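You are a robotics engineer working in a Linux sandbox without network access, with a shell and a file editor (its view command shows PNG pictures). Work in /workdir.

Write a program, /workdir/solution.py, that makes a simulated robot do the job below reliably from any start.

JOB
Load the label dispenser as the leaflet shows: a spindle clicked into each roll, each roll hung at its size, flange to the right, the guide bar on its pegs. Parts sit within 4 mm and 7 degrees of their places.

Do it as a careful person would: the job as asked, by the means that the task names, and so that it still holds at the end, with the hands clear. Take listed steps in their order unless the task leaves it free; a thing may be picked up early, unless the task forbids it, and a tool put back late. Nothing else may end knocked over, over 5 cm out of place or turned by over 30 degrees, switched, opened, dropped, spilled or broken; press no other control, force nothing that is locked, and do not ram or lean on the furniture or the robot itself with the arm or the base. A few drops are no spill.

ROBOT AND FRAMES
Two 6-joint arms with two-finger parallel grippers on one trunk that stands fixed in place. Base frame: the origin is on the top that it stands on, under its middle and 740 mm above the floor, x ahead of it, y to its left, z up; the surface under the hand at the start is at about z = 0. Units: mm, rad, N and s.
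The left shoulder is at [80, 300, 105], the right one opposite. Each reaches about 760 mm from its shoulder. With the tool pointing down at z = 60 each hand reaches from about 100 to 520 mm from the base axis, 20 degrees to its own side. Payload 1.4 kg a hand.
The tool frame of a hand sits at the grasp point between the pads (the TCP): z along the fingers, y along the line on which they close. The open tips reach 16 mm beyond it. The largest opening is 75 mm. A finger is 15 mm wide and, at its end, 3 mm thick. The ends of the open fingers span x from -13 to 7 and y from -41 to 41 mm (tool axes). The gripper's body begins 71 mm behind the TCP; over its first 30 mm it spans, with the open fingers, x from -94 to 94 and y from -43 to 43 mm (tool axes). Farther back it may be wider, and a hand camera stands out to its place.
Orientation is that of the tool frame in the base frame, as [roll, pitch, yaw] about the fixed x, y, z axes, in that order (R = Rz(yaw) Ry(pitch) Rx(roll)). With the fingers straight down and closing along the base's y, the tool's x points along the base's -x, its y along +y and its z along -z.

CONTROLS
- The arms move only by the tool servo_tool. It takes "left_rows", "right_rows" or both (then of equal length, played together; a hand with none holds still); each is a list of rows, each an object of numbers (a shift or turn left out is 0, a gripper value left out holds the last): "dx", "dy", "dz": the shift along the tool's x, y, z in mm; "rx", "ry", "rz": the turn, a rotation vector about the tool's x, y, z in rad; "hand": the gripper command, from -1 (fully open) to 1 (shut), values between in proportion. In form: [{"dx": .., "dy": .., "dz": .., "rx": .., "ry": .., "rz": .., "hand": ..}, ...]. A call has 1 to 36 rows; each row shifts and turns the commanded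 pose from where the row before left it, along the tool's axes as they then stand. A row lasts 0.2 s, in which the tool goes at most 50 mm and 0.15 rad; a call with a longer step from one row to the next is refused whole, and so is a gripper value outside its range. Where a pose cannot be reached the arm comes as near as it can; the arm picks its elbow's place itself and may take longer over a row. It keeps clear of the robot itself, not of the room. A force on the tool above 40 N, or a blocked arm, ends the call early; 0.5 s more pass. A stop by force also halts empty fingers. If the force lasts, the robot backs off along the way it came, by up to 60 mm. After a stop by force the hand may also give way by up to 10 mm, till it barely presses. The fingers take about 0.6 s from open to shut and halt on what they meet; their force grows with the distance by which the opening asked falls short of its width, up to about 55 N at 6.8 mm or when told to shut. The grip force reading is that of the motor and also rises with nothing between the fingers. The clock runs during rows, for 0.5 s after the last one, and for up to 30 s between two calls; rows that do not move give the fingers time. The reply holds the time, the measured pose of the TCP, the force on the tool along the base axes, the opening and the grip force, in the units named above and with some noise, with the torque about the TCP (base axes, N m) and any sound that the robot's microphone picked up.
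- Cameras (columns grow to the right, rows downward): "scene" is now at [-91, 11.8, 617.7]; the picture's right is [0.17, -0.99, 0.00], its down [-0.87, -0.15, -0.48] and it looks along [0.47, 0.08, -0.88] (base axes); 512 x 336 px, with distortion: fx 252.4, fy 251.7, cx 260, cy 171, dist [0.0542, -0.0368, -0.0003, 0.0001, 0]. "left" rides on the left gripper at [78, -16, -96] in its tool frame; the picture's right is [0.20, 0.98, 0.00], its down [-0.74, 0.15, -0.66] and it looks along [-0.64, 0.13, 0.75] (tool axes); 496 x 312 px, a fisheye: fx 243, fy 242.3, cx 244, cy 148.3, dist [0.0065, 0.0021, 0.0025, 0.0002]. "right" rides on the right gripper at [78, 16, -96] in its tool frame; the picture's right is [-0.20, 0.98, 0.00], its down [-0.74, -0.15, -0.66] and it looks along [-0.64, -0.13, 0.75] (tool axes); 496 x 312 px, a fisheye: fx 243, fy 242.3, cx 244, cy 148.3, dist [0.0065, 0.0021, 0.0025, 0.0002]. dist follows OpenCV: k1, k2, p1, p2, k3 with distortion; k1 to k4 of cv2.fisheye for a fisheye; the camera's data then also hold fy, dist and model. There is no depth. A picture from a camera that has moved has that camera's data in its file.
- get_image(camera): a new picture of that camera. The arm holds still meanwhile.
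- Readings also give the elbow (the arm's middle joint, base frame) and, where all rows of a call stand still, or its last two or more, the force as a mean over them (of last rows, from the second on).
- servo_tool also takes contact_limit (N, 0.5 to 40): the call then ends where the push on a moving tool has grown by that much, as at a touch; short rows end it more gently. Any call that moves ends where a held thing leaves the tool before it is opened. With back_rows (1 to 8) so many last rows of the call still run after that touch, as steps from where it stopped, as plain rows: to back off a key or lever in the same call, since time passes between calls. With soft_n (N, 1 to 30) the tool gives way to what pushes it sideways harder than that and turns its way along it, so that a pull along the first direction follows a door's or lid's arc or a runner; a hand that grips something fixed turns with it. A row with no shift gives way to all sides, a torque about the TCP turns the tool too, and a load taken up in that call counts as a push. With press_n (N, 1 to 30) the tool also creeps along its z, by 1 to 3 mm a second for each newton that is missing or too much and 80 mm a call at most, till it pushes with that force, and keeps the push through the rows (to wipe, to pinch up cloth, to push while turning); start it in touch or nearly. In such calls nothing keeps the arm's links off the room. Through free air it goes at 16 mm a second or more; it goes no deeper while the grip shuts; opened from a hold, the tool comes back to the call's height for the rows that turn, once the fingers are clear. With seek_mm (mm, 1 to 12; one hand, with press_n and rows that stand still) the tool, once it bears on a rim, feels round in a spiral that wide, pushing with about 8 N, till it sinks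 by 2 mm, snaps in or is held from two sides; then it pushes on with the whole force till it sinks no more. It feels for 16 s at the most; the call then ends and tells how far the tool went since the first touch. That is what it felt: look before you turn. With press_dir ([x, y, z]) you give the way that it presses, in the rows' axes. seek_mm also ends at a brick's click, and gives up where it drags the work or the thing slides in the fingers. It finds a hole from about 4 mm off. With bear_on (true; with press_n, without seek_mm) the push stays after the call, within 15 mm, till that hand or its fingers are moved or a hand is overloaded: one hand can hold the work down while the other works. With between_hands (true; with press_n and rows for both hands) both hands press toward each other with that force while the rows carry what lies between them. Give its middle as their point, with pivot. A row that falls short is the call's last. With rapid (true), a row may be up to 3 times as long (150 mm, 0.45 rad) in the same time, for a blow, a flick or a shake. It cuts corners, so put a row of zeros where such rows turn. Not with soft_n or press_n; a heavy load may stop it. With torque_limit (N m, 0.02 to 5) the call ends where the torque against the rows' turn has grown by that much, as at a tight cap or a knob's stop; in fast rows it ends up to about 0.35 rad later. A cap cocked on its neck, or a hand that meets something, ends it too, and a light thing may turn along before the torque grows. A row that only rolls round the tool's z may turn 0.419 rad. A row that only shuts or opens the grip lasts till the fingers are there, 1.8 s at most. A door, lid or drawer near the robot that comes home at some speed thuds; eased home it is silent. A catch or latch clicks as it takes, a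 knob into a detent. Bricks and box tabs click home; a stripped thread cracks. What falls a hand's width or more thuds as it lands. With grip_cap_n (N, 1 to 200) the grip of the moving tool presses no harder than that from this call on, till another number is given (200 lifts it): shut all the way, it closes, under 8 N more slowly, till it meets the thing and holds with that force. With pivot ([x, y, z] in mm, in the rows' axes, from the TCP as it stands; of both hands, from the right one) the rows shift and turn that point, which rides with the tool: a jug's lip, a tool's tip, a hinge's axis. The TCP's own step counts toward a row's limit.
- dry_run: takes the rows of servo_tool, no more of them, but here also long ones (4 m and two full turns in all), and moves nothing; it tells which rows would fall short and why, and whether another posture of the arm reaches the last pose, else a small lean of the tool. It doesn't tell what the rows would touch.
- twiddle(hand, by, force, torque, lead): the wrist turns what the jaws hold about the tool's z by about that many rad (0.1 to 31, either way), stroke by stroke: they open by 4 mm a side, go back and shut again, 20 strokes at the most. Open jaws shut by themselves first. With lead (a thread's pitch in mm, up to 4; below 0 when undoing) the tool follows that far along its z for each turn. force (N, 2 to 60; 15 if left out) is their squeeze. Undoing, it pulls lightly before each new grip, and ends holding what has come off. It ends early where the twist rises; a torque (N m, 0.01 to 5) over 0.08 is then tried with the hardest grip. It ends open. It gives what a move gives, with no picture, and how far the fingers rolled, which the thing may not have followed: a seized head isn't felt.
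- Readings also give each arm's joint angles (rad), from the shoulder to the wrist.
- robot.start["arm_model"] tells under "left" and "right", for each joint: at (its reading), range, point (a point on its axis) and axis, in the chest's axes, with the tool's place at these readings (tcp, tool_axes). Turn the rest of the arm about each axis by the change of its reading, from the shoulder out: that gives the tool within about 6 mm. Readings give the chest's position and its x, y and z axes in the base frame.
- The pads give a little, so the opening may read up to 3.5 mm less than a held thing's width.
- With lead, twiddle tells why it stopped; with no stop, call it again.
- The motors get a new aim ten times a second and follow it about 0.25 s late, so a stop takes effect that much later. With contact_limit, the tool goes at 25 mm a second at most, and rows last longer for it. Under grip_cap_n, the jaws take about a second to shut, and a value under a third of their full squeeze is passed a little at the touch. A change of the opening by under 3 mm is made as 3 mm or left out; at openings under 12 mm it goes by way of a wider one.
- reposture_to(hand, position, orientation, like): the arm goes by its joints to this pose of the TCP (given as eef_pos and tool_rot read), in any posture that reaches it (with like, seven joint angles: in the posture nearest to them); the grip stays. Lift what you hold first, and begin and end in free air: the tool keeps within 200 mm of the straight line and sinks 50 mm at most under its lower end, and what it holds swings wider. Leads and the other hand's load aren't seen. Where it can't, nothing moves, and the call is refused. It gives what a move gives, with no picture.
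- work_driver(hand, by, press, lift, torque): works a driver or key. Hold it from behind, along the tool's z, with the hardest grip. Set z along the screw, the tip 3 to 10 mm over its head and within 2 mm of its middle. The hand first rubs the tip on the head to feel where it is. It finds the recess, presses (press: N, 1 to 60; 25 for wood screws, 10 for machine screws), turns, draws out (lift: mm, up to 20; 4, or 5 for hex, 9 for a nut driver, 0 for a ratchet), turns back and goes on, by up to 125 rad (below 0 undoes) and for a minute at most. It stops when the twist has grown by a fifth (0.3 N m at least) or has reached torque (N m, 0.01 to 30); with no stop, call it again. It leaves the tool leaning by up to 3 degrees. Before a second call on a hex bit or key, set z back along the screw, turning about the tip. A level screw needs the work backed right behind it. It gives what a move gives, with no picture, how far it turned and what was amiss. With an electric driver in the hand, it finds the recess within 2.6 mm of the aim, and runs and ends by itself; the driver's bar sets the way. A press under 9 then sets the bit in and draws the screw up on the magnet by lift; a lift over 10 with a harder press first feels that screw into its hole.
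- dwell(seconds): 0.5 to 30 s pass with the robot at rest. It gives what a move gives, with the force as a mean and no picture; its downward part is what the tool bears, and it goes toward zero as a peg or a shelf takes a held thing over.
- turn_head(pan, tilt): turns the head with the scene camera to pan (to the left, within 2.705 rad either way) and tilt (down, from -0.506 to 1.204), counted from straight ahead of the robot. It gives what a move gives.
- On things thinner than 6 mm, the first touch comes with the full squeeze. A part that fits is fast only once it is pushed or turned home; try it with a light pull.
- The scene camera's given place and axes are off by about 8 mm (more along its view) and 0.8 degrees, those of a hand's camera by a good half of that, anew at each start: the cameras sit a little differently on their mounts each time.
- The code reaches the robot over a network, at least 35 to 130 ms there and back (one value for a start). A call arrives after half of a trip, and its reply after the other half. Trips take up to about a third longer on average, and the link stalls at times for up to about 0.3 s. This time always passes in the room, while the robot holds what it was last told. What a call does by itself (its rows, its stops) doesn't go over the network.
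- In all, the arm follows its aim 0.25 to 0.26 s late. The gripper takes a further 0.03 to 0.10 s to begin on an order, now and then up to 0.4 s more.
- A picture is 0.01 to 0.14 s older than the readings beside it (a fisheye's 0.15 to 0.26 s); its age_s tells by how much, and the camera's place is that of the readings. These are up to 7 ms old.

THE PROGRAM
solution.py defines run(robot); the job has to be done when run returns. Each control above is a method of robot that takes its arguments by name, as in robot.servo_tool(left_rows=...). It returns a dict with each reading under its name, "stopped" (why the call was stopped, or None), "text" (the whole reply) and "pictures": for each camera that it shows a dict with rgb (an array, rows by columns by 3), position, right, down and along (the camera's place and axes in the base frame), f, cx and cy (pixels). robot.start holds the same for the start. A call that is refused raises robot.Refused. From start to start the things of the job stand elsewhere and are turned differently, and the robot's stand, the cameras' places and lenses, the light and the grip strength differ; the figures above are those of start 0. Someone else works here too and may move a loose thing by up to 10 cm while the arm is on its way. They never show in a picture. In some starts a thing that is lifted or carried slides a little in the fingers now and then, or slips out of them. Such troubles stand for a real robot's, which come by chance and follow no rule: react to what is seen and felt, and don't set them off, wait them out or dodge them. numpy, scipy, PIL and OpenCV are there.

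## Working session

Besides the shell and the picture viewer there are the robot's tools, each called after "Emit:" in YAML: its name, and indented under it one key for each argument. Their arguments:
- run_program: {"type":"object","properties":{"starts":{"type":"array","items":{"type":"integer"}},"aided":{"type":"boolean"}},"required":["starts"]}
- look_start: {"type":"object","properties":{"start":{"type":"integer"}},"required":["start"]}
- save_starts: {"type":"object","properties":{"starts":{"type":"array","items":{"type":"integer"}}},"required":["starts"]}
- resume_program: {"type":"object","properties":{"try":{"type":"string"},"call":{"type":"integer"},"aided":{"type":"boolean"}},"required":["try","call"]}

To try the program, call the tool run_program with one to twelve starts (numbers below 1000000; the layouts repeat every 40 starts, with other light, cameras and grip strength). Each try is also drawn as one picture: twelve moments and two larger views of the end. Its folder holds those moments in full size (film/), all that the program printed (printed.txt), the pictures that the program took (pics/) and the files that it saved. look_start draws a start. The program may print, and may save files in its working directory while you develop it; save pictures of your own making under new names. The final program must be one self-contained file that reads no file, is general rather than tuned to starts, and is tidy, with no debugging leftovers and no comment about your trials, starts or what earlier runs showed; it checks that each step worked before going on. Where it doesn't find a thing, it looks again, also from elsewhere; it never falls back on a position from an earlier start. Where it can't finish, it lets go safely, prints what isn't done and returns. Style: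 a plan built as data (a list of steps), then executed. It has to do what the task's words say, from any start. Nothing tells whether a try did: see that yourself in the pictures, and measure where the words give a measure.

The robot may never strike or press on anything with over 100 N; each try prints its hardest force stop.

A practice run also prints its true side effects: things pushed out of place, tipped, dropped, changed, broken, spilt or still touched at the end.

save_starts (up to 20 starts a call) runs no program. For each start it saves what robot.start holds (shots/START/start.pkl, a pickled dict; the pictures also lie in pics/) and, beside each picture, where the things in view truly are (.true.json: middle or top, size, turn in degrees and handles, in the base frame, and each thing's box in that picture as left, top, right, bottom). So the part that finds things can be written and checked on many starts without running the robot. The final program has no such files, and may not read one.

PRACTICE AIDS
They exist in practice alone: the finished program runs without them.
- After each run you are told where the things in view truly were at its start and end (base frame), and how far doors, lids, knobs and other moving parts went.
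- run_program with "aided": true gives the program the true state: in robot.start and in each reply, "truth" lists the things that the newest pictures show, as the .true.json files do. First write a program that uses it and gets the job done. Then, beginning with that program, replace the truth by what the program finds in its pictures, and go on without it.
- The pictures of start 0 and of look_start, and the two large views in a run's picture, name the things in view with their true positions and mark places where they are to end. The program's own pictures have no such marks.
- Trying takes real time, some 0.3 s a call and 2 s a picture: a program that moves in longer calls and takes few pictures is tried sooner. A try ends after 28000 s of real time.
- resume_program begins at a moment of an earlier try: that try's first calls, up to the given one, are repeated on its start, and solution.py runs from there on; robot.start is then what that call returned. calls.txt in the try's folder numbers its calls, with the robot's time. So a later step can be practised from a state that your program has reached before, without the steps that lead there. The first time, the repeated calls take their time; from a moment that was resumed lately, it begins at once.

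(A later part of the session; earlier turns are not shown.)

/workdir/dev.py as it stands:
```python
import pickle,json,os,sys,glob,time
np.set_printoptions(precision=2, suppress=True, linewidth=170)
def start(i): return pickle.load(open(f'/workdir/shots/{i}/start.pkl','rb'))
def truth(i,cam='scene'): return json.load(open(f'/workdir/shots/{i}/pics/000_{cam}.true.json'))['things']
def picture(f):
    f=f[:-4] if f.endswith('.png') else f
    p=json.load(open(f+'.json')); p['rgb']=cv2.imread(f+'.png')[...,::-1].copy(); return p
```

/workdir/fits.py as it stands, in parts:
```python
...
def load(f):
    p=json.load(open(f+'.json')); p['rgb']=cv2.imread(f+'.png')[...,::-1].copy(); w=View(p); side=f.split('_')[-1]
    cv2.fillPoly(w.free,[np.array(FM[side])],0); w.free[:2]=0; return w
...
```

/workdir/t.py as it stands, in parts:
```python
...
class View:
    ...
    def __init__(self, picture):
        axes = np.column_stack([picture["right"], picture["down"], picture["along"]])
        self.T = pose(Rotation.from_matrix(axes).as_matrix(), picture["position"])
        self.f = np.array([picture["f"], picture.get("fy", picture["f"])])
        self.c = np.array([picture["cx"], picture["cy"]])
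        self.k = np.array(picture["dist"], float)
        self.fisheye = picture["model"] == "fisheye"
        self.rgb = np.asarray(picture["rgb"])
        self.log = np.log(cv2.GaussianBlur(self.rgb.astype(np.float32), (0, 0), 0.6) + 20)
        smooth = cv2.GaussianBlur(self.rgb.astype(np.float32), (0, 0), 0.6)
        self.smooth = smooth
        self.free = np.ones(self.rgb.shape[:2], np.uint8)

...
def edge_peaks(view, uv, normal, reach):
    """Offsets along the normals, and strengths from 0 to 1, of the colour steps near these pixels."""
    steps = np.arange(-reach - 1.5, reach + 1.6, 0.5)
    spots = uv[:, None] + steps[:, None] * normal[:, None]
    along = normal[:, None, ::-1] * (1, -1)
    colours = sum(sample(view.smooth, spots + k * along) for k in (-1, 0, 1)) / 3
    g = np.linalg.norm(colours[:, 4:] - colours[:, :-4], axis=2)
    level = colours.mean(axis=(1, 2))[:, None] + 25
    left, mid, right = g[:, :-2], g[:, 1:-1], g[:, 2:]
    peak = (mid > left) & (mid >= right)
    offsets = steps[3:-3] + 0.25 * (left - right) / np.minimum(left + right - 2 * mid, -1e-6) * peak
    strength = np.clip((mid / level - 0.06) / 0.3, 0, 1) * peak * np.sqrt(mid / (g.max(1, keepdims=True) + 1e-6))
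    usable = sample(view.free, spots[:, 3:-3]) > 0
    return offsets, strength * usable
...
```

View /workdir/v/a.png

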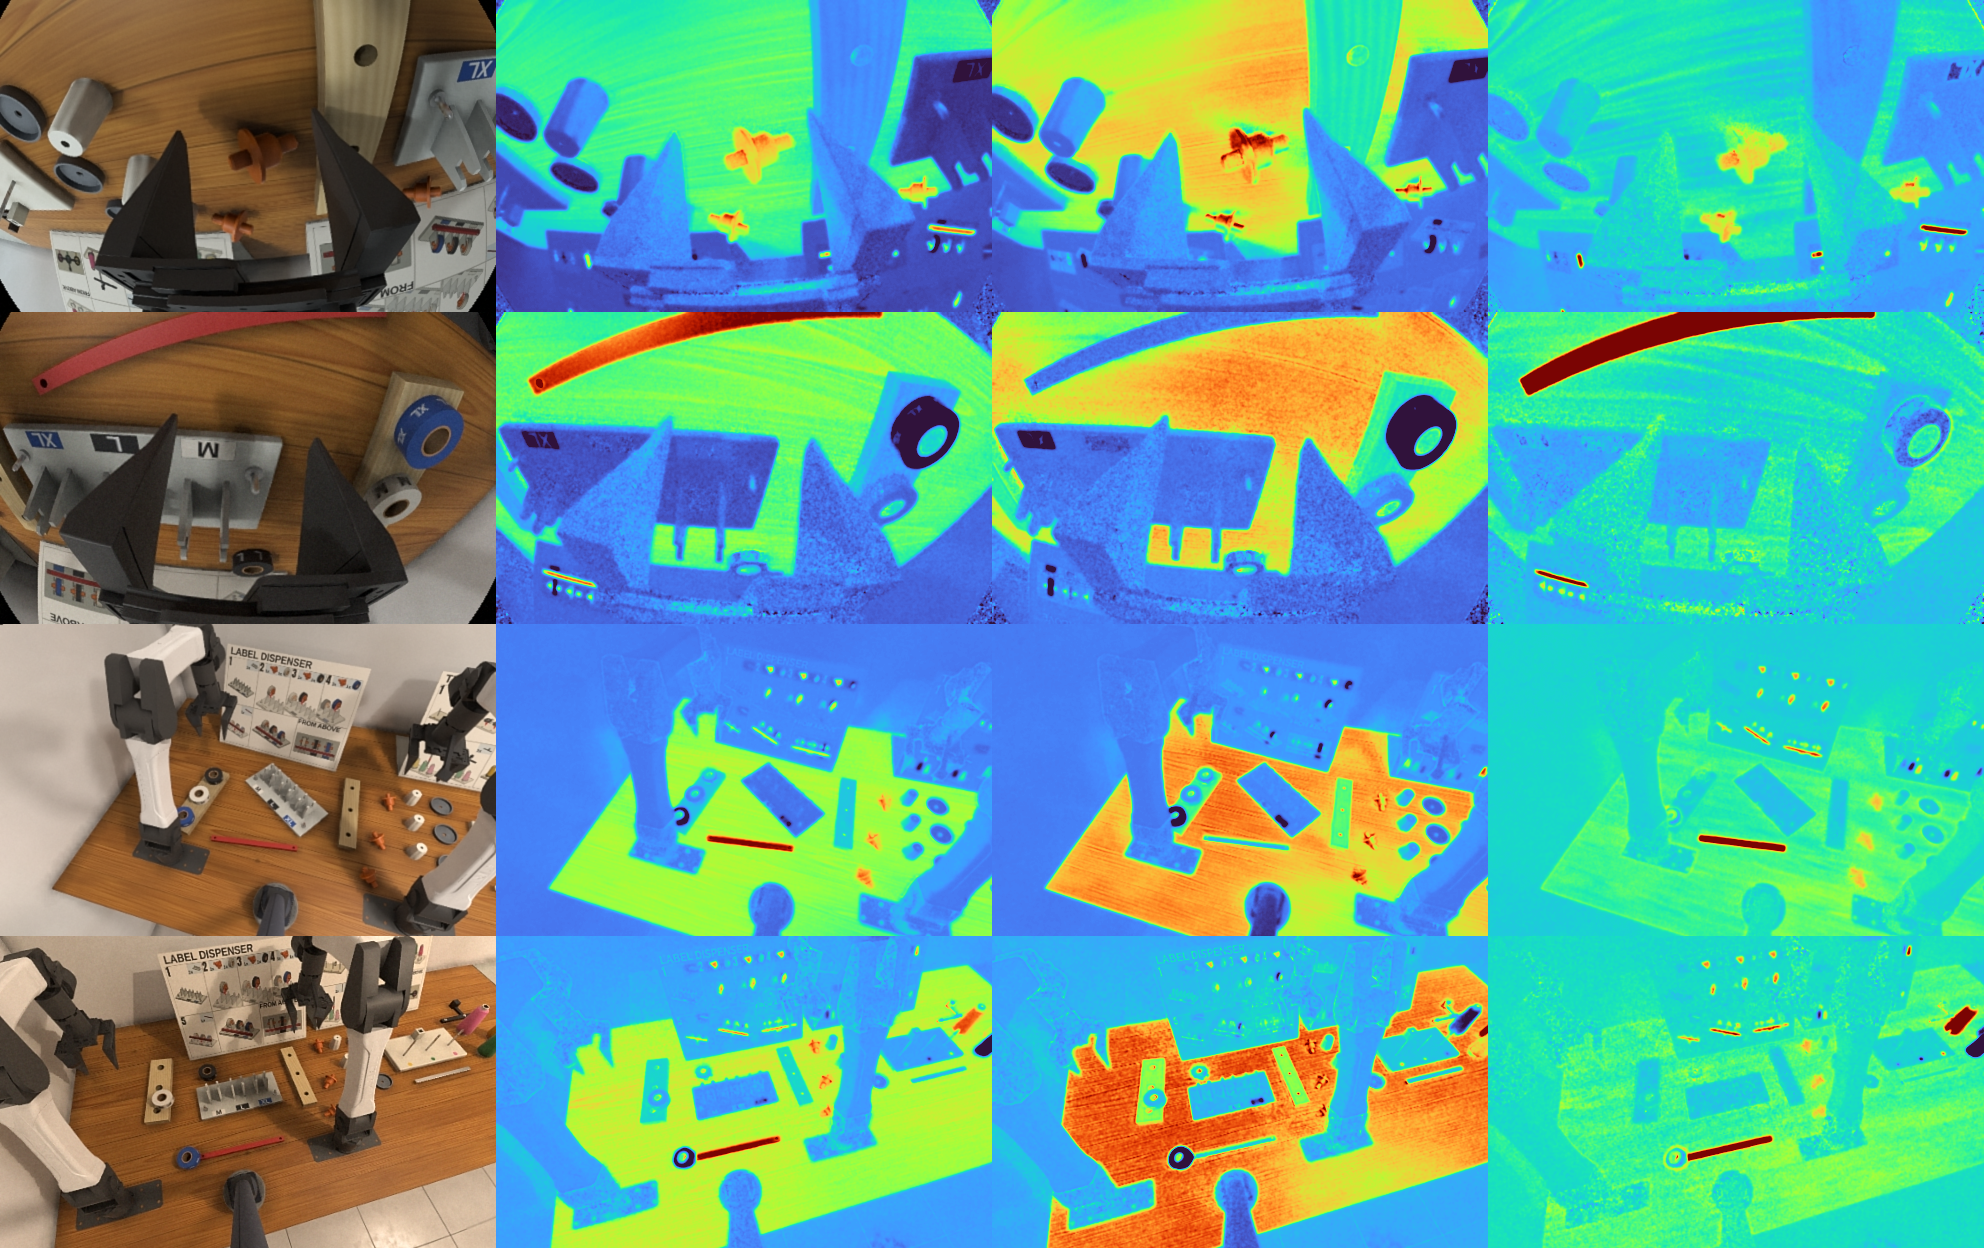

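```bash
cd /workdir && cp src/b_vision.py old_vision.py && cat > src/a_geom.py <<'E'
import itertools
from collections import namedtuple
from functools import lru_cache

import cv2
import numpy as np
from scipy import ndimage
from scipy.optimize import least_squares
from scipy.spatial import ConvexHull
from scipy.spatial.transform import Rotation


class Trouble(Exception):
    """A step did not go as meant; the text says what was seen or felt."""


# ---------------------------------------------------------------- poses (mm, rad, 4 x 4 matrices)

DEG = np.pi / 180
EX, EY, EZ = np.eye(3)


def unit(v):
    v = np.asarray(v, float)
    return v / np.maximum(np.linalg.norm(v, axis=-1, keepdims=True), 1e-9)


def norm(v):
    return float(np.linalg.norm(v))


def pose(R=None, p=(0, 0, 0)):
    T = np.eye(4)
    if R is not None:
        T[:3, :3] = R
    T[:3, 3] = p
    return T


def shift(x=0.0, y=0.0, z=0.0):
    return pose(None, (x, y, z))


def turn(vector):
    return pose(cv2.Rodrigues(np.asarray(vector, float))[0])


def turn_of(T):
    return Rotation.from_matrix(T[:3, :3]).as_rotvec()


def inv(T):
    return pose(T[:3, :3].T, -T[:3, :3].T @ T[:3, 3])


def apply(T, points):
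    return np.asarray(points, float) @ T[:3, :3].T + T[:3, 3]


def nudge(T, d):
    """T shifted by d[:3] and turned by d[3:] about its own origin, both along the outer axes."""
    return pose(turn(d[3:])[:3, :3] @ T[:3, :3], T[:3, 3] + d[:3])


def gap(A, B):
    """The nudge that takes B to A."""
    return np.r_[A[:3, 3] - B[:3, 3], turn_of(A @ inv(B))]


def apart(A, B):
    return norm(A[:3, 3] - B[:3, 3])


def frame(p, z, y=EY):
    """The pose at p with this z axis, its y axis as near to y as can be."""
    z = unit(z)
    x = np.cross(y, z)
    x = unit(x if norm(x) > 1e-6 else np.cross(np.roll(z, 1) + 0.1, z))
    return pose(np.column_stack([x, np.cross(z, x), z]), p)


def heading(angle, tilt=np.pi / 2):
    """The direction that leans from straight up by tilt, toward this angle about z."""
    return np.array([np.cos(angle) * np.sin(tilt), np.sin(angle) * np.sin(tilt), np.cos(tilt)])


def angle_between(a, b):
    return float(np.arccos(np.clip(unit(a) @ unit(b), -1, 1)))


def around(n):
    return np.arange(n) * 2 * np.pi / n


# ---------------------------------------------------------------- solids and shapes

class Solid:
    """A convex body of one colour."""

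    def __init__(self, corners, colour=None, planes=None):
        self.corners, self.colour = np.asarray(corners, float), colour
        self.planes = np.unique(ConvexHull(corners).equations.round(4), axis=0) if planes is None else planes

    def moved(self, T):
        normals = self.planes[:, :3] @ T[:3, :3].T
        return Solid(apply(T, self.corners), self.colour, np.c_[normals, self.planes[:, 3] - normals @ T[:3, 3]])

    def distance(self, points):
        return (self.planes[:, :3] @ points.T + self.planes[:, 3:]).max(0)

    def entry(self, eye, rays, grow=0.0):
        """At which multiple of each ray from the eye the solid, grown a little, begins; inf for a miss."""
        start = self.planes[:, :3] @ eye + self.planes[:, 3] - grow
        rate = self.planes[:, :3] @ rays.T
        t = -start[:, None] / np.where(np.abs(rate) < 1e-9, 1e-9, rate)
        near, far = np.where(rate < 0, t, 0).max(0), np.where(rate >= 0, t, np.inf).min(0)
        return np.where(near < far, near, np.inf)

    def skin(self, step):
        """Points all over the surface, about a step apart; the corners are among them."""
        points = [self.corners]
        for a, b, c in self.corners[ConvexHull(self.corners).simplices]:
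            n = int(2 * max(norm(a - b), norm(b - c), norm(c - a)) / step) + 1
            i, j = np.nonzero(np.add.outer(np.arange(n + 1), np.arange(n + 1)) <= n)
            points.append(a + np.outer(i, b - a) / n + np.outer(j, c - a) / n)
        points = np.vstack(points)
        faces = (np.abs(points @ self.planes[:, :3].T + self.planes[:, 3]) < 0.05).sum(1)
        points = points[np.argsort(-faces, kind="stable")]
        first = np.unique(np.floor(points / step), axis=0, return_index=True)[1]
        return np.vstack([self.corners, points[first]])


def box(xs, ys, zs, colour=None):
    return Solid(list(itertools.product(xs, ys, zs)), colour)


def line(a, b, step=3.0):
    """Points along an edge, each followed by the edge's direction."""
    a, b = np.array(a, float), np.array(b, float)
    n = max(1, int(round(norm(b - a) / step)))
    return np.c_[a + (b - a) * ((np.arange(n) + 0.5) / n)[:, None], np.tile(unit(b - a), (n, 1))]


def chain(corners, step=3.0):
    return np.vstack([line(a, b, step) for a, b in zip(corners, corners[1:])])


def rectangle(xs, ys, z, step=4.0):
    return chain([(xs[i], ys[j], z) for i, j in ((0, 0), (1, 0), (1, 1), (0, 1), (0, 0))], step)


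def circle(x, y, z, radius, n=None):
    a = around(n or int(12 + 1.5 * radius))
    c, s, o = np.cos(a), np.sin(a), np.zeros(len(a))
    return np.c_[np.c_[c, s, o] * radius + (x, y, z), -s, c, o]


class Drum(Solid):
    """A round solid along z, with the radius r0 at z0 and r1 at z1."""

    def __init__(self, r0, z0, r1, z1, colour=None, x=0.0, y=0.0):
        self.wall = x, y, r0, z0, r1, z1
        self.rims = np.vstack([circle(x, y, z0, r0), circle(x, y, z1, r1)])
        n = 24 if r0 > 15 else 16
        super().__init__(np.vstack([circle(x, y, z0, r0, n), circle(x, y, z1, r1, n)])[:, :3], colour)

    def flanks(self, eye):
        """The two lines along which the wall turns away from the eye."""
        x, y, r0, z0, r1, z1 = self.wall
        e = eye - (x, y, z0)
        cosine = (r0 + (r1 - r0) * e[2] / (z1 - z0)) / max(np.hypot(e[0], e[1]), 1e-6)
        ways = [heading(np.arctan2(e[1], e[0]) + side * np.arccos(cosine)) for side in (-1, 1) if abs(cosine) < 0.97]
        return [line(r0 * way + (x, y, z0), r1 * way + (x, y, z1), 2.0) for way in ways]


class Shape:
    """A kind of thing: its solids, the edges that show on it, and thin marks that only have a colour."""

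    def __init__(self, solids, edges=(), marks=(), zones=()):
        self.solids, self.marks, self.zones = list(solids), list(marks), list(zones)
        self.drums = [s for s in self.solids if isinstance(s, Drum)]
        self.edges = np.vstack(list(edges) + [d.rims for d in self.drums])
        self.corners = np.vstack([s.corners for s in self.solids])

    def outline(self, eye):
        """The edge points that are seen from the eye, with their directions."""
        points = np.vstack([self.edges] + [f for d in self.drums for f in d.flanks(eye)])
        return points[np.min([s.entry(eye, points[:, :3] - eye, -0.2) for s in self.solids], axis=0) > 1]


E
cat > src/b_vision.py <<'E'
# ---------------------------------------------------------------- pictures

DESK_TINT = np.array([0.39, 0.60])      # log red/green and log green/blue of the desk's wood

# How much a pixel speaks for a colour (1 or more: fully; -1 or less: against), from its two tints and its light.
COLOURS = {
    "desk": lambda a, b, light: np.minimum((a - 0.23) / 0.05, (b - 0.27) / 0.06),
    "orange": lambda a, b, light: np.minimum((a - 0.52) / 0.07, (b - 0.36) / 0.1),
    "red": lambda a, b, light: np.minimum((a - 0.58) / 0.12, (0.42 - b) / 0.12),
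    "blue": lambda a, b, light: (-0.22 - a - b) / 0.15,
    "grey": lambda a, b, light: (0.3 - np.abs(a + b - 0.05)) / 0.12,
    "white": lambda a, b, light: np.minimum((0.3 - np.abs(a + b - 0.1)) / 0.12, (light + 0.35) / 0.4),
    "black": lambda a, b, light: np.minimum((0.4 - np.abs(a + b - 0.12)) / 0.15, (-0.15 - light) / 0.3),
    "pine": lambda a, b, light: np.minimum(np.minimum(0.29 - a, b - 0.2), 0.1 - a + 0.4 * b) / 0.04,
    "card": lambda a, b, light: (a - 0.13) / 0.08,
    "hole": lambda a, b, light: (0.1 - light) / 0.3,
}


def sample(image, uv, outside=0):
    shape = uv.shape[:-1]
    uv = uv.reshape(-1, 2).astype(np.float32)
    uv = np.vstack([uv, np.zeros((512 - len(uv) % 512, 2), np.float32)]).reshape(-1, 512, 2)
    got = cv2.remap(image, uv, None, cv2.INTER_LINEAR, borderValue=outside)
    return got.reshape((-1,) + image.shape[2:])[:int(np.prod(shape))].reshape(shape + image.shape[2:])


def camera_pose(picture):
    axes = np.column_stack([picture["right"], picture["down"], picture["along"]])
    return pose(Rotation.from_matrix(axes).as_matrix(), picture["position"])


class View:
    """One picture with its lens. T is the camera's pose; depth holds how far each pixel sees unhindered."""

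    def __init__(self, picture, T, tint=None):
        self.T = T
        self.f = np.array([picture["f"], picture.get("fy", picture["f"])])
        self.c = np.array([picture["cx"], picture["cy"]])
        self.k = np.array(picture["dist"], float)
        self.fisheye = picture["model"] == "fisheye"
        self.rgb = cv2.GaussianBlur(np.asarray(picture["rgb"], np.float32), (0, 0), 0.6)
        self.size = np.array(self.rgb.shape[1::-1])
        self.rays = self.rays_of(np.moveaxis(np.indices(self.size), 0, -1).transpose(1, 0, 2))
        self.lens = np.zeros(self.rgb.shape[:2], np.float32)
        self.lens[2:-2, 2:-2] = 1e4 * (self.rays[2:-2, 2:-2, 2] > np.cos(59 * DEG))
        self.depth = self.lens.copy()
        log = np.log(self.rgb + 8)
        tints = np.dstack([log[..., 0] - log[..., 1], log[..., 1] - log[..., 2]])
        wood = (np.abs(tints - DESK_TINT) < (0.15, 0.25)).all(-1)
        self.tint = np.median(tints[wood], axis=0) if tint is None else tint
        tints = tints - self.tint + DESK_TINT
        self.tones = tints[..., 0], tints[..., 1], log[..., 1] - (np.median(log[wood, 1]) if wood.any() else 4.5)
        self.maps = {}

    def like(self, colour):
        if colour not in self.maps:
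            self.maps[colour] = np.clip(COLOURS[colour](*self.tones), -1, 1).astype(np.float32)
        return self.maps[colour]

    def bend(self, t):
        k, t2 = self.k, t * t
        return 1 + t2 * (k[0] + t2 * (k[1] + (t2 * (k[2] + t2 * k[3]) if self.fisheye else 0)))

    def rays_of(self, uv):
        """The directions of these pixels, in the camera's frame."""
        d = (np.asarray(uv, float) - self.c) / self.f
        t = r = np.maximum(np.linalg.norm(d, axis=-1), 1e-9)
        for _ in range(4):
            t = r / self.bend(t)
        t = t if self.fisheye else np.arctan(t)
        return np.concatenate([d * (np.sin(t) / r)[..., None], np.cos(t)[..., None]], -1)

    def pixels(self, points):
        X = apply(inv(self.T), points)
        r = np.maximum(np.hypot(X[..., 0], X[..., 1]), 1e-9)
        t = np.arctan2(r, X[..., 2])
        t = t if self.fisheye else np.tan(np.minimum(t, 1.0))
        return X[..., :2] * (t * self.bend(t) / r)[..., None] * self.f + self.c

    def shows(self, points):
        return sample(self.depth, self.pixels(points)) > np.linalg.norm(points - self.T[:3, 3], axis=-1)

    def window(self, points, border):
        uv = self.pixels(points)
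        return (np.clip(uv.min(0) - border, 0, self.size).astype(int),
                np.clip(uv.max(0) + border + 1, 0, self.size).astype(int))

    def hide(self, solids, grow):
        """Notes that nothing is seen behind these solids."""
        for solid in solids:
            c = solid.corners
            (u0, v0), (u1, v1) = self.window((c[:, None] + c[::3]).reshape(-1, 3) / 2, 6 + 2 * grow)
            rays = self.rays[v0:v1:2, u0:u1:2]
            if rays.size:
                found = solid.moved(inv(self.T)).entry(np.zeros(3), rays.reshape(-1, 3), grow)
                found = np.where(found > 0, found, np.inf).reshape(rays.shape[:2]).repeat(2, 0).repeat(2, 1)
                self.depth[v0:v1, u0:u1] = np.minimum(self.depth[v0:v1, u0:u1], found[:v1 - v0, :u1 - u0])


def match(view, shape, T, reach, level=True):
    """Slides the shape's coloured picture at T by up to reach (mm) to where it suits best.

    Gives the area that speaks for it there, the share of its area that this is, and the pose: at the same height
    if level, else at the same distance from the camera."""
    eye, distance = view.T[:3, 3], apart(T, view.T)
    scale = view.f[0] / distance
    lo, hi = view.window(apply(T, shape.corners), 1)
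    stride = int(np.sqrt(np.prod(hi - lo) / 1500)) + 1
    rays = view.rays[lo[1]:hi[1]:stride, lo[0]:hi[0]:stride]
    if not rays.size:
        return 0.0, 0.0, T
    local, bodies = inv(T) @ view.T, shape.solids + shape.marks
    hits = np.array([b.entry(local[:3, 3], rays.reshape(-1, 3) @ local[:3, :3].T) for b in bodies])
    colours = np.where(np.isfinite(hits.min(0)), np.array([b.colour for b in bodies])[hits.argmin(0)], "")
    n = int(reach * scale) + 1
    wide = np.pad(np.arange(lo[1] - n, hi[1] + n), 0), np.arange(lo[0] - n, hi[0] + n)
    wide = np.ix_(np.clip(wide[0], 0, view.size[1] - 1), np.clip(wide[1], 0, view.size[0] - 1))
    free = view.depth[wide] > distance - 12
    score, area = np.zeros((2 * n + 1, 2 * n + 1), np.float32), 1e-6
    for colour in set(colours) - {""}:
        stamp = np.zeros((hi - lo)[::-1], np.float32)
        stamp[::stride, ::stride] = (colours == colour).reshape(rays.shape[:2]) * (stride / scale) ** 2
        score += cv2.matchTemplate(view.like(colour)[wide] * free, stamp, cv2.TM_CCORR)
        area += stamp.sum()
    steps = np.arange(-n, n + 1)
    v, u = np.unravel_index(np.argmax(score - 0.03 * area * np.hypot(steps, steps[:, None]) / n), score.shape)
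    ray = view.T[:3, :3] @ view.rays_of(view.pixels(T[:3, 3]) + (u - n, v - n))
    length = (T[2, 3] - eye[2]) / ray[2] if level and ray[2] < -0.2 else distance
    return float(score[v, u]), float(score[v, u] / area), pose(T[:3, :3], eye + ray * length)


def edge_peaks(view, uv, normal, reach):
    """Offsets along the normals, and strengths from 0 to 1, of the colour steps near these pixels."""
    steps = np.arange(-reach - 1.5, reach + 1.6, 0.5)
    spots = uv[:, None] + steps[:, None] * normal[:, None]
    along = normal[:, None, ::-1] * (1, -1)
    colours = sum(sample(view.rgb, spots + k * along) for k in (-1, 0, 1)) / 3
    change, hue = colours[:, 4:] - colours[:, :-4], unit(colours[:, 2:-2] + 8)
    g = np.sqrt(9 * (change ** 2).sum(2) - 8 * (change * hue).sum(2) ** 2)   # a shadow leaves the hue as it is
    left, mid, right = g[:, :-2], g[:, 1:-1], g[:, 2:]
    peak = (mid > left) & (mid >= right)
    offsets = steps[3:-3] + 0.25 * (left - right) / np.minimum(left + right - 2 * mid, -1e-6) * peak
    contrast = mid / (colours.mean(axis=(1, 2))[:, None] + 25)
    return offsets, np.clip((contrast - 0.07) / 0.3, 0, 1) * peak * np.sqrt(mid / (g.max(1, keepdims=True) + 1e-6))


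Fit = namedtuple("Fit", "T support seen information")


def fit(view, shape, T, spread, blurs=(3, 2, 1.4, 1, 0.8, 0.7)):
    """Lays the shape's edges on the picture's, from T on. spread (6 x 6) says how far the pose may be from T."""
    prior, start = np.linalg.inv(spread), T
    result = Fit(T, 0.0, 0.0, np.zeros((6, 6)))
    for blur in blurs:
        edges = shape.outline(apply(inv(T), view.T[:3, 3]))
        shown = view.shows(apply(T, edges[:, :3]))
        if shown.sum() < 12:
            return Fit(start, 0.0, 0.0, np.zeros((6, 6)))
        points, ways = edges[shown, :3], edges[shown, 3:]
        uv = view.pixels(apply(T, points))
        normal = unit((view.pixels(apply(T, points + 0.5 * ways)) - uv)[:, ::-1] * (1, -1))
        offsets, strength = edge_peaks(view, uv, normal, np.ceil(2.5 * blur))
        J = np.stack([((view.pixels(apply(nudge(T, d), points)) - uv) * normal).sum(1) / d.max()
                      for d in np.diag([0.1] * 3 + [0.001] * 3)], 1)
        step = np.zeros(6)
        for _ in range(6):
            weights = strength * np.exp(-0.5 * ((offsets - (J @ step)[:, None]) / blur) ** 2)
            total = weights.sum(1)
            trust = total / (total + 0.15)
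            weighted = J.T * trust / (2 * blur) ** 2
            aim = (weights * offsets).sum(1) / (total + 1e-9)
            step = np.linalg.solve(weighted @ J + prior, weighted @ aim - prior @ gap(T, start))
        T = nudge(T, step)
        result = Fit(T, float(trust.mean()), float(shown.mean()), weighted @ J)
    return result


def spread(mm, degrees, axes=np.eye(4)):
    """A pose's uncertainty: so many mm along, and degrees about, the axes of a frame."""
    turned = np.kron(np.eye(2), axes[:3, :3])
    return turned @ np.diag(np.r_[np.ones(3) * mm, np.ones(3) * degrees * DEG] ** 2) @ turned.T


E
cat > src/c_things.py <<'E'
# ---------------------------------------------------------------- the things of the job

ROLL_RADIUS, ROLL_HALF = 28.0, 10.0
SEATED = 1.5            # how far a clicked spindle's middle lies from its roll's, toward the flange
SLOT_PITCH, SLOT_HEIGHT, PEG = 72.0, 51.5, np.array([108.0, -40.0, 12.5])
HOLE_PITCH, BLOCK_HEIGHT = 80.0, 18.0


def spindle_solids(z=0.0, p=(5.8, 11.3, 8.3, 11.3, -7.6, 8.0, -10.0, 5.8)):
    rs, f1, f0, rb, b1, rc, b0, rl = p
    return [Drum(r0, z0 + z, r1, z1 + z, "orange") for r0, z0, r1, z1 in (
        (rs, f1, rs, 25.5), (20, f0, 20, f1), (rl, -25.5, rl, b0), (rb, b1, rb, f0), (rc, b0, rb, b1))]


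def roll_shape(colour, loaded=False, p=(28, 14, 12)):
    ro, rc, rb = p
    rings = [circle(0, 0, z, r) for z in (-ROLL_HALF, ROLL_HALF) for r in (rc, rb)]
    core = Drum(rc, -ROLL_HALF - 0.1, rc, ROLL_HALF + 0.1, "card")
    solids, zones = [Drum(ro, -ROLL_HALF, ro, ROLL_HALF, colour)], [(-ROLL_HALF, ROLL_HALF, 56)]
    if loaded:
        return Shape(solids + spindle_solids(SEATED)[:3], rings, [core], zones + [(12.8, 27, 11.6), (-24, -10, 11.6)])
    return Shape(solids, rings, [core], zones)


def block_shape(half, hole):
    xs, ys, places = (-115, 115), (-half, half), (-HOLE_PITCH, 0, HOLE_PITCH)
    return Shape([box(xs, ys, (0, BLOCK_HEIGHT), "pine")],
                 [rectangle(xs, ys, z, 6) for z in (0, BLOCK_HEIGHT)] + [circle(x, 0, BLOCK_HEIGHT, hole) for x in places],
                 [Drum(hole, 1, hole, BLOCK_HEIGHT + 0.1, "hole", x) for x in places])


def bar_shape(p=(118, 7, 6, 3, 108)):
    l, w, h, r, x0 = p
    xs, ys = (-l, l), (-w, w)
    return Shape([box(xs, ys, (-h, h), "red")],
                 [rectangle(xs, ys, z) for z in (-h, h)] + [circle(x, 0, z, r) for x in (-x0, x0) for z in (-h, h)]
                 + [line((x, y, -h), (x, y, h)) for x in xs for y in ys])


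def dispenser_shape(p=(10.5, 13.5, 5, 28, 16, 6.4, 45.6, 57.5, 9.2, 20, -70, -50.6, 7.5, 12.5, 2.5, 34, 63, -40, 108)):
    """Origin under the middle slot; x runs from M to XL, y from the labels to the back."""
    plate, gi, th, wb, wt, sw, sz, cz, cw, lw, ly0, ly1, cr, ch, pr, ph, top, py, px = p
    half = [(wb, plate), (wt, top), (cw, top), (sw, cz), (sw, sz)]
    profile = half + [(-y, z) for y, z in half[::-1]]
    solids, marks = [box((-125, 125), (-70, 45), (0, plate), "grey")], []
    edges = [rectangle((-125, 125), (-70, 45), z, 6) for z in (0, plate)]
    for slot, colour in zip((-SLOT_PITCH, 0, SLOT_PITCH), ("white", "black", "blue")):
        edges.append(rectangle((slot - lw, slot + lw), (ly0, ly1), plate))
        marks.append(box((slot - lw, slot + lw), (ly0, ly1), (1, plate + 0.1), colour))
        for side in (-1, 1):
            xs = slot + side * gi, slot + side * (gi + th)
            edges += [chain([(x, y, z) for y, z in profile], 4) for x in xs]
            edges += [line((xs[0], y, z), (xs[1], y, z), 5) for y, z in profile[1:-1]]
            solids += [Solid([(x, s * y, z) for x in xs for y, z in half + [(sw, plate)]], "grey") for s in (-1, 1)]
            solids.append(box(xs, (-8, 8), (plate, sz), "grey"))
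    for x in (-px, px):
        solids += [Drum(cr, plate, cr, ch, "grey", x, py), Drum(pr, ch, pr, ph, "grey", x, py)]
    return Shape(solids, edges, marks)


SPINDLE = Shape(spindle_solids(), zones=[(11.3, 25.5, 11.6), (-7.6, 8.3, 22.6), (-25.5, -10, 11.6)])
E
cat >> dev.py <<'E'
def draw(view,shape,T,s=3,im=None,col=(0,255,0),raw=None):
    if im is None: im=cv2.resize(np.clip(view.rgb,0,255).astype(np.uint8)[...,::-1],None,fx=s,fy=s,interpolation=cv2.INTER_CUBIC)
    P=apply(T,shape.outline(apply(inv(T),view.T[:3,3]))[:,:3]); P=P[view.shows(P)]
    for u in view.pixels(P): cv2.circle(im,tuple(((u+.5)*s-.5).round().astype(int).tolist()),1 if s>2 else 0,col,-1)
    return im
def crop(view,shape,T,s=6,w=50,h=42,both=True):
    u=view.pixels(T[:3,3]).round().astype(int); u=np.clip(u,[w,h],view.size-[w,h])
    a=cv2.resize(np.clip(view.rgb,0,255).astype(np.uint8)[...,::-1],None,fx=s,fy=s,interpolation=cv2.INTER_CUBIC); b=draw(view,shape,T,s,a.copy())
    return np.vstack([i[(u[1]-h)*s:(u[1]+h)*s,(u[0]-w)*s:(u[0]+w)*s] for i in ((a,b) if both else (b,))])
def grid(ims,cols):
    h=max(i.shape[0] for i in ims); w=max(i.shape[1] for i in ims)
    ims=[cv2.copyMakeBorder(i,0,h-i.shape[0],0,w-i.shape[1],0) for i in ims]
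    while len(ims)%cols: ims.append(np.zeros_like(ims[0]))
    return np.vstack([np.hstack(ims[i:i+cols]) for i in range(0,len(ims),cols)])
E
cat > src/d_arm.py <<'E'
# ---------------------------------------------------------------- an arm: joints and body

LIMITS = np.array([[-2.58, 3.01], [-1.535, 2.059], [0.5, 3.054], [-1.535, 1.535], [0.035, 3.106], [-2.059, 2.059]])
UPPER_ARM, FOREARM, WRIST, TOOL = 264.0, (245.0, 60.0), 74.0, (166.3, 44.0)
BASES = {"left": np.array([60.0, 300.0, 105.0]), "right": np.array([60.0, -300.0, 105.0])}
MIRROR = {"left": -1, "right": 1}
TOOL_ON_ROLL = shift(TOOL[0], 0, -TOOL[1]) @ turn(np.pi / 2 * EY)
OPEN = 75.0


def links(side, q):
    """The frames of base, upper arm, forearm, wrist and tool."""
    s = MIRROR[side]
    base = pose(None, BASES[side]) @ turn(s * q[0] * EZ)
    upper = base @ shift(20) @ turn(q[1] * EY)
    fore = upper @ shift(0, 0, UPPER_ARM) @ turn((q[2] - np.pi / 2) * EY)
    wrist = fore @ shift(FOREARM[0], 0, FOREARM[1]) @ turn(q[3] * EY) @ shift(WRIST)
    return base, upper, fore, wrist, wrist @ turn(s * (np.pi / 2 - q[4]) * EZ) @ turn(s * q[5] * EX) @ TOOL_ON_ROLL


def joints(side, T):
    """The joint angles for a tool pose, or for many at once; nan where it is too far."""
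    s, R = MIRROR[side], T[..., :3, :3]
    w = T[..., :3, 3] - TOOL[1] * R[..., 0] - TOOL[0] * R[..., 2] - BASES[side]
    yaw = np.arctan2(w[..., 1], w[..., 0])
    c, n = np.cos(yaw)[..., None], np.sin(yaw)[..., None]
    ahead, across = c * R[..., 0, :] + n * R[..., 1, :], c * R[..., 1, :] - n * R[..., 0, :]
    pitch = np.arctan2(-R[..., 2, 2], ahead[..., 2])
    u, v = np.hypot(w[..., 0], w[..., 1]) - 20 - WRIST * np.cos(pitch), w[..., 2] + WRIST * np.sin(pitch)
    a, b, d = UPPER_ARM, np.hypot(*FOREARM), np.hypot(u, v)
    with np.errstate(invalid="ignore"):
        shoulder = np.arctan2(u, v) - np.arccos((a * a + d * d - b * b) / (2 * a * d))
        elbow = np.pi - np.arccos((a * a + b * b - d * d) / (2 * a * b)) + np.arctan2(FOREARM[1], FOREARM[0])
    wrist = (pitch - shoulder - elbow + 1.5 * np.pi) % (2 * np.pi) - np.pi
    return np.stack([s * yaw, shoulder, elbow, wrist, np.pi / 2 - s * np.arcsin(np.clip(across[..., 2], -1, 1)),
                     s * np.arctan2(across[..., 0], across[..., 1])], -1)


def leeway(q):
    """How far the joint nearest to its limit is from it."""
    return np.nan_to_num(np.minimum(q - LIMITS[:, 0], LIMITS[:, 1] - q).min(-1), nan=-1.0)


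class Limb:
    """A solid that moves with one of an arm's frames, with points on its skin and the room that it needs."""

    def __init__(self, link, solid, step, room):
        self.link, self.solid, self.room, self.points = link, solid, room, solid.skin(step)
        self.centre = (solid.corners.min(0) + solid.corners.max(0)) / 2
        self.radius = np.linalg.norm(solid.corners - self.centre, axis=1).max()


def finger(side):
    """One finger's three pieces, with its pad at y = 0. A section: z, the far edge's x, pad's set-back, back."""
    sections = (16, -5, 0, 3), (-8, -22, 0, 8), (-35, -47, 1, 19), (-50, -80, 2, 26), (-71, -80, 2, 26)
    return [Limb(4, Solid([(x, side * y, z) for z, far, *ys in part for x in (far, 7) for y in ys]), step, room)
            for part, step, room in ((sections[:2], 2.5, 0), (sections[1:3], 4, 1), (sections[2:], 7, 3))]


FINGERS = {side: finger(side) for side in (-1, 1)}
HANDS = {side: [Limb(4, box((-94, 8), (-43, 43), (-102, -60)), 9, 4),
                Limb(4, box((8, 66), (-20, 20), (-112, -92)), 9, 4),
                Limb(4, box((62, 96), (16 * s - 16, 16 * s + 16), (-114, -80)), 7, 4),
                Limb(4, Drum(30, -195, 30, -102, x=-44), 14, 5)] for side, s in MIRROR.items()}
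ARM = [Limb(0, Drum(52, -105, 52, 35), 30, 8), Limb(1, box((-36, 36), (-46, 46), (-35, 300)), 25, 8),
       Limb(2, box((-35, 60), (-46, 46), (-35, 92)), 25, 8), Limb(2, box((40, 275), (-36, 36), (28, 92)), 22, 8),
       Limb(3, box((-74, 32), (-34, 34), (-30, 78)), 16, 6)]


def hand_limbs(side, T, width, load=()):
    """The limbs of a hand at the tool pose T, each with its frame; load holds limbs with frames in the tool's."""
    return ([(limb, T) for limb in HANDS[side]] + [(limb, T @ at) for limb, at in load]
            + [(limb, T @ shift(0, s * width / 2)) for s in (-1, 1) for limb in FINGERS[s]])


def solids_of(limbs):
    return [limb.solid.moved(T) for limb, T in limbs]


class Room:
    """Solids that limbs have to keep clear of."""

    def __init__(self, solids):
        self.solids = list(solids)
        self.planes = np.vstack([s.planes for s in self.solids])
        self.starts = np.cumsum([0] + [len(s.planes) for s in self.solids[:-1]])

    def clearance(self, limbs, most=20.0, least=0.0):
        """The narrowest gap, up to most; the search ends once it is under least."""
        centres = np.array([T[:3, :3] @ limb.centre + T[:3, 3] for limb, T in limbs])
        bounds = np.maximum.reduceat(centres @ self.planes[:, :3].T + self.planes[:, 3], self.starts, axis=1)
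        bounds -= np.array([limb.radius + limb.room for limb, _ in limbs])[:, None]
        near, placed = np.argwhere(bounds < most), {}
        for i, j in near[np.argsort(bounds[tuple(near.T)])]:
            if bounds[i, j] >= most or most < least:
                break
            limb, T = limbs[i]
            if i not in placed:
                placed[i] = apply(T, limb.points)
            most = min(most, self.solids[j].distance(placed[i]).min() - limb.room)
        return most


E
cat > x.py <<'E'
ims=[]
log=pickle.load(open('runs/006_start0/log.pkl','rb'))
for k in (0,1,8,11,13,15,17,27):
    l=log[k]; p=l['pic']; w=View(p,camera_pose(p)); r=l['read']; t0=time.time()
    for side in ('left','right'):
        T=pose(Rotation.from_euler('xyz',r[side+'_tool_rot']).as_matrix(),r[side+'_eef_pos']); q=joints(side,T)
        if k==0: print(q,r[side+'_joint angles'],gap(links(side,q)[4],T))
        off={'left':[.14,-.34,1.48,1.49,-.16,-.45],'right':[.56,-.99,2.45,.8,.79,1.36]}[side]
        F=links(side,q+np.array(off)*DEG)
        if l['cam']==side: w.T=F[4]@nudge(inv(T)@w.T,np.array({'left':[-5.6,-1,2.7,-.4,0,.1],'right':[0,1.4,-3.2,.55,.55,.13]}[side])*[1,1,1,DEG,DEG,DEG])
    for side in ('left','right'):
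        T=pose(Rotation.from_euler('xyz',r[side+'_tool_rot']).as_matrix(),r[side+'_eef_pos']); q=joints(side,T)
        off={'left':[.14,-.34,1.48,1.49,-.16,-.45],'right':[.56,-.99,2.45,.8,.79,1.36]}[side]
        F=links(side,q+np.array(off)*DEG)
        w.hide(solids_of(hand_limbs(side,F[4],r[side+'_width'])+[(a,F[a.link]) for a in ARM]),0)
    print(time.time()-t0)
    im=p['rgb'][...,::-1].copy(); m=(w.depth<5000).astype(np.uint8); im=np.clip(im*1.3,0,255).astype(np.uint8); im[(cv2.dilate(m,np.ones((2,2)))-m)>0]=(0,255,0); ims.append(im)
cv2.imwrite('v/a.png',grid(ims,4))
print([len(l.points) for l in FINGERS[1]+HANDS['left']+ARM])
E
cat > mk.sh <<'E'
#!/bin/bash
# dev: run a script after the sources
cat /workdir/src/*.py /workdir/dev.py "$1" > /tmp/t_$$.py; shift; OMP_NUM_THREADS=1 OPENBLAS_NUM_THREADS=1 python3 /tmp/t_$$.py "$@"
E
chmod +x mk.sh; ./mk.sh x.py
```

```text
[-0.75 -0.1   1.63  1.41  1.48 -0.02] [-0.756, -0.096, 0.0, 1.632, 1.414, 1.48, -0.019] [-0. -0.  0. -0.  0.  0.]
[-1.03 -0.04  1.63  1.38  1.58  0.01] [-1.031, -0.042, 0.0, 1.632, 1.381, 1.576, 0.009] [ 0.  0. -0. -0. -0. -0.]
0.005876779556274414
0.005064964294433594
0.005294322967529297
0.00513911247253418
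0.0050067901611328125
0.00493311882019043
0.004926443099975586
0.004956483840942383
[266, 273, 263, 408, 128, 160, 196, 128, 196, 104, 160, 224]
numpy/_core/fromnumeric.py:3860: RuntimeWarning: Mean of empty slice.
  return _methods._mean(a, axis=axis, dtype=dtype,
numpy/_core/_methods.py:136: RuntimeWarning: invalid value encountered in divide
  ret = um.true_divide(
```

View /workdir/v/a.png

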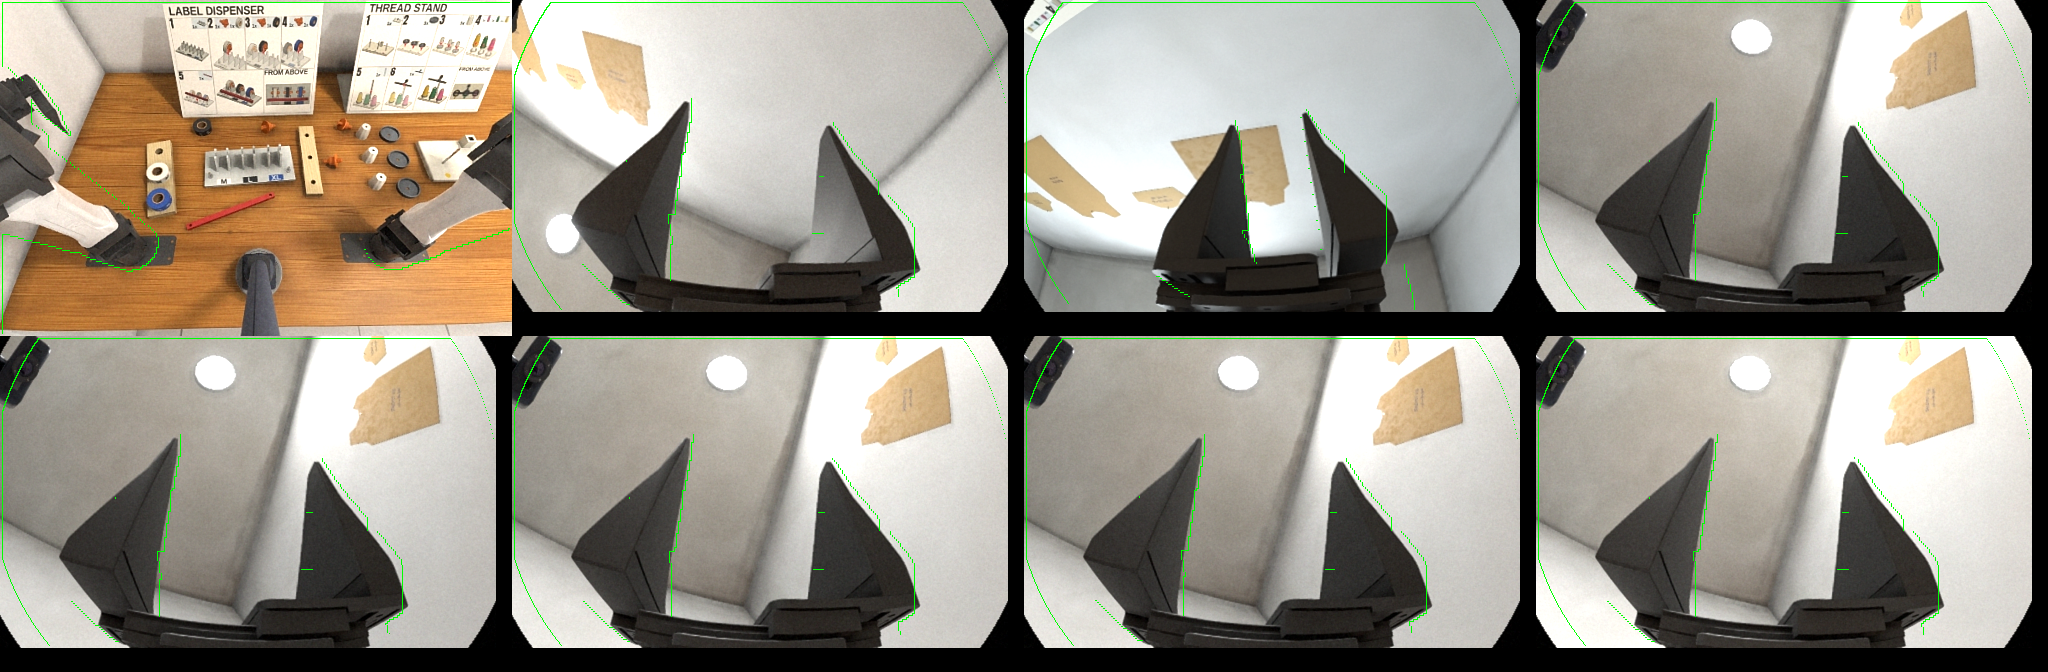

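```bash
cd /workdir && sed -i 's/(-50, -80, 2, 26), (-71, -80, 2, 26)/(-50, -80, 2, 28), (-71, -80, 2, 31)/; s/(-35, -47, 1, 19)/(-35, -47, 1, 20)/' src/d_arm.py && cat > e4.py <<'E'
def rpose(r,side): return pose(Rotation.from_euler('xyz',r[side+'_tool_rot']).as_matrix(),r[side+'_eef_pos'])
def mkrows(side,q0,q1):
    A,B=links(side,q0)[4],links(side,q1)[4]; n=int(max(np.abs(q1-q0).max()/.07,apart(A,B)/35,norm(turn_of(inv(A)@B))/.11))+1; rows=[]
    for i in range(n):
        B=links(side,q0+(q1-q0)*(i+1)/n)[4]; D=inv(A)@B; A=B
        rows.append(dict(zip(('dx','dy','dz','rx','ry','rz'),np.r_[D[:3,3],turn_of(D)].tolist())))
    return rows
def run(robot):
    t0=time.time(); aim={s:joints(s,rpose(robot.start,s)) for s in BASES}; log=[]
    def go(side,q,extra=0,**kw):
        rows=mkrows(side,aim[side],q)+[{}]*extra; aim[side]=q
        for i in range(0,len(rows),36): r=robot.servo_tool(**{side+'_rows':rows[i:i+36]},**kw)
        if r['stopped']: print('STOP',r['stopped'],r['text'][-300:])
        log.append((side,q,joints(side,rpose(r,side)),r[side+'_force'],r[side+'_ft_torque'])); return r
    HOME=np.array([0,-.5,2.0,.3,np.pi/2,0])
    for s in BASES: go(s,HOME)
    robot.turn_head(pan=0,tilt=1.05); robot.get_image(camera='scene')
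    for side,T in (('right',frame((300,-60,190),(0,0.2,-1))),('left',frame((300,-50,220),(.3,-.7,-.7),(1,.3,0)))):
        q=joints(side,T); print(q,leeway(q)); go(side,q,2); d=np.array([.12,.2,-.2,.15,.2,.2])*DEG
        for k in [1]*9+[-1]*13+[1]*8: go(side,aim[side]+k*d)
        r=go(side,aim[side],10); go(side,HOME)
    pickle.dump(log,open('log.pkl','wb'))
    # closeness
    P=np.array([290,0,230.]); TL=frame(P,(.5,-.87,-.05),(0,0,1)); 
    TL=max((frame(P,(.3,-.6,-.74),heading(a)) for a in around(4)+.4),key=lambda T:leeway(joints('left',T)))
    go('left',joints('left',TL)); robot.servo_tool(left_rows=[{'hand':.7},{},{}])
    best=[]
    for a in around(24):
        for sg in (1,-1):
            z=TL[:3,0]*np.cos(a)+TL[:3,1]*np.sin(a); TR=frame(P+TL[:3,2]*28-3*z,z,sg*np.cross(z,TL[:3,2]))
            m=min(leeway(joints('right',TR)),leeway(joints('right',TR@shift(0,0,-70))))
            if m>.05: best.append((Room(solids_of(hand_limbs('left',TL,12))).clearance(hand_limbs('right',TR,75),40),a,sg,TR))
    print([(round(b[0]),round(b[1],1),b[2]) for b in best])
    TR=max(best,key=lambda b:b[0])[3]; go('right',joints('right',TR@shift(0,0,-70)))
    for n in (60,70,85,100,130):
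        r=robot.dry_run(right_rows=[{'dz':n/10}]*10); print(n,r['text'][:500].replace('\n',' | '))
    r=go('right',joints('right',TR@shift(0,0,-10)),2); print(rpose(r,'right')[:3,3],(TR@shift(0,0,-10))[:3,3]); robot.get_image(camera='right')
    print('real',time.time()-t0)
E
cat src/*.py dev.py e4.py > solution.py
```

```text
(no output)
```

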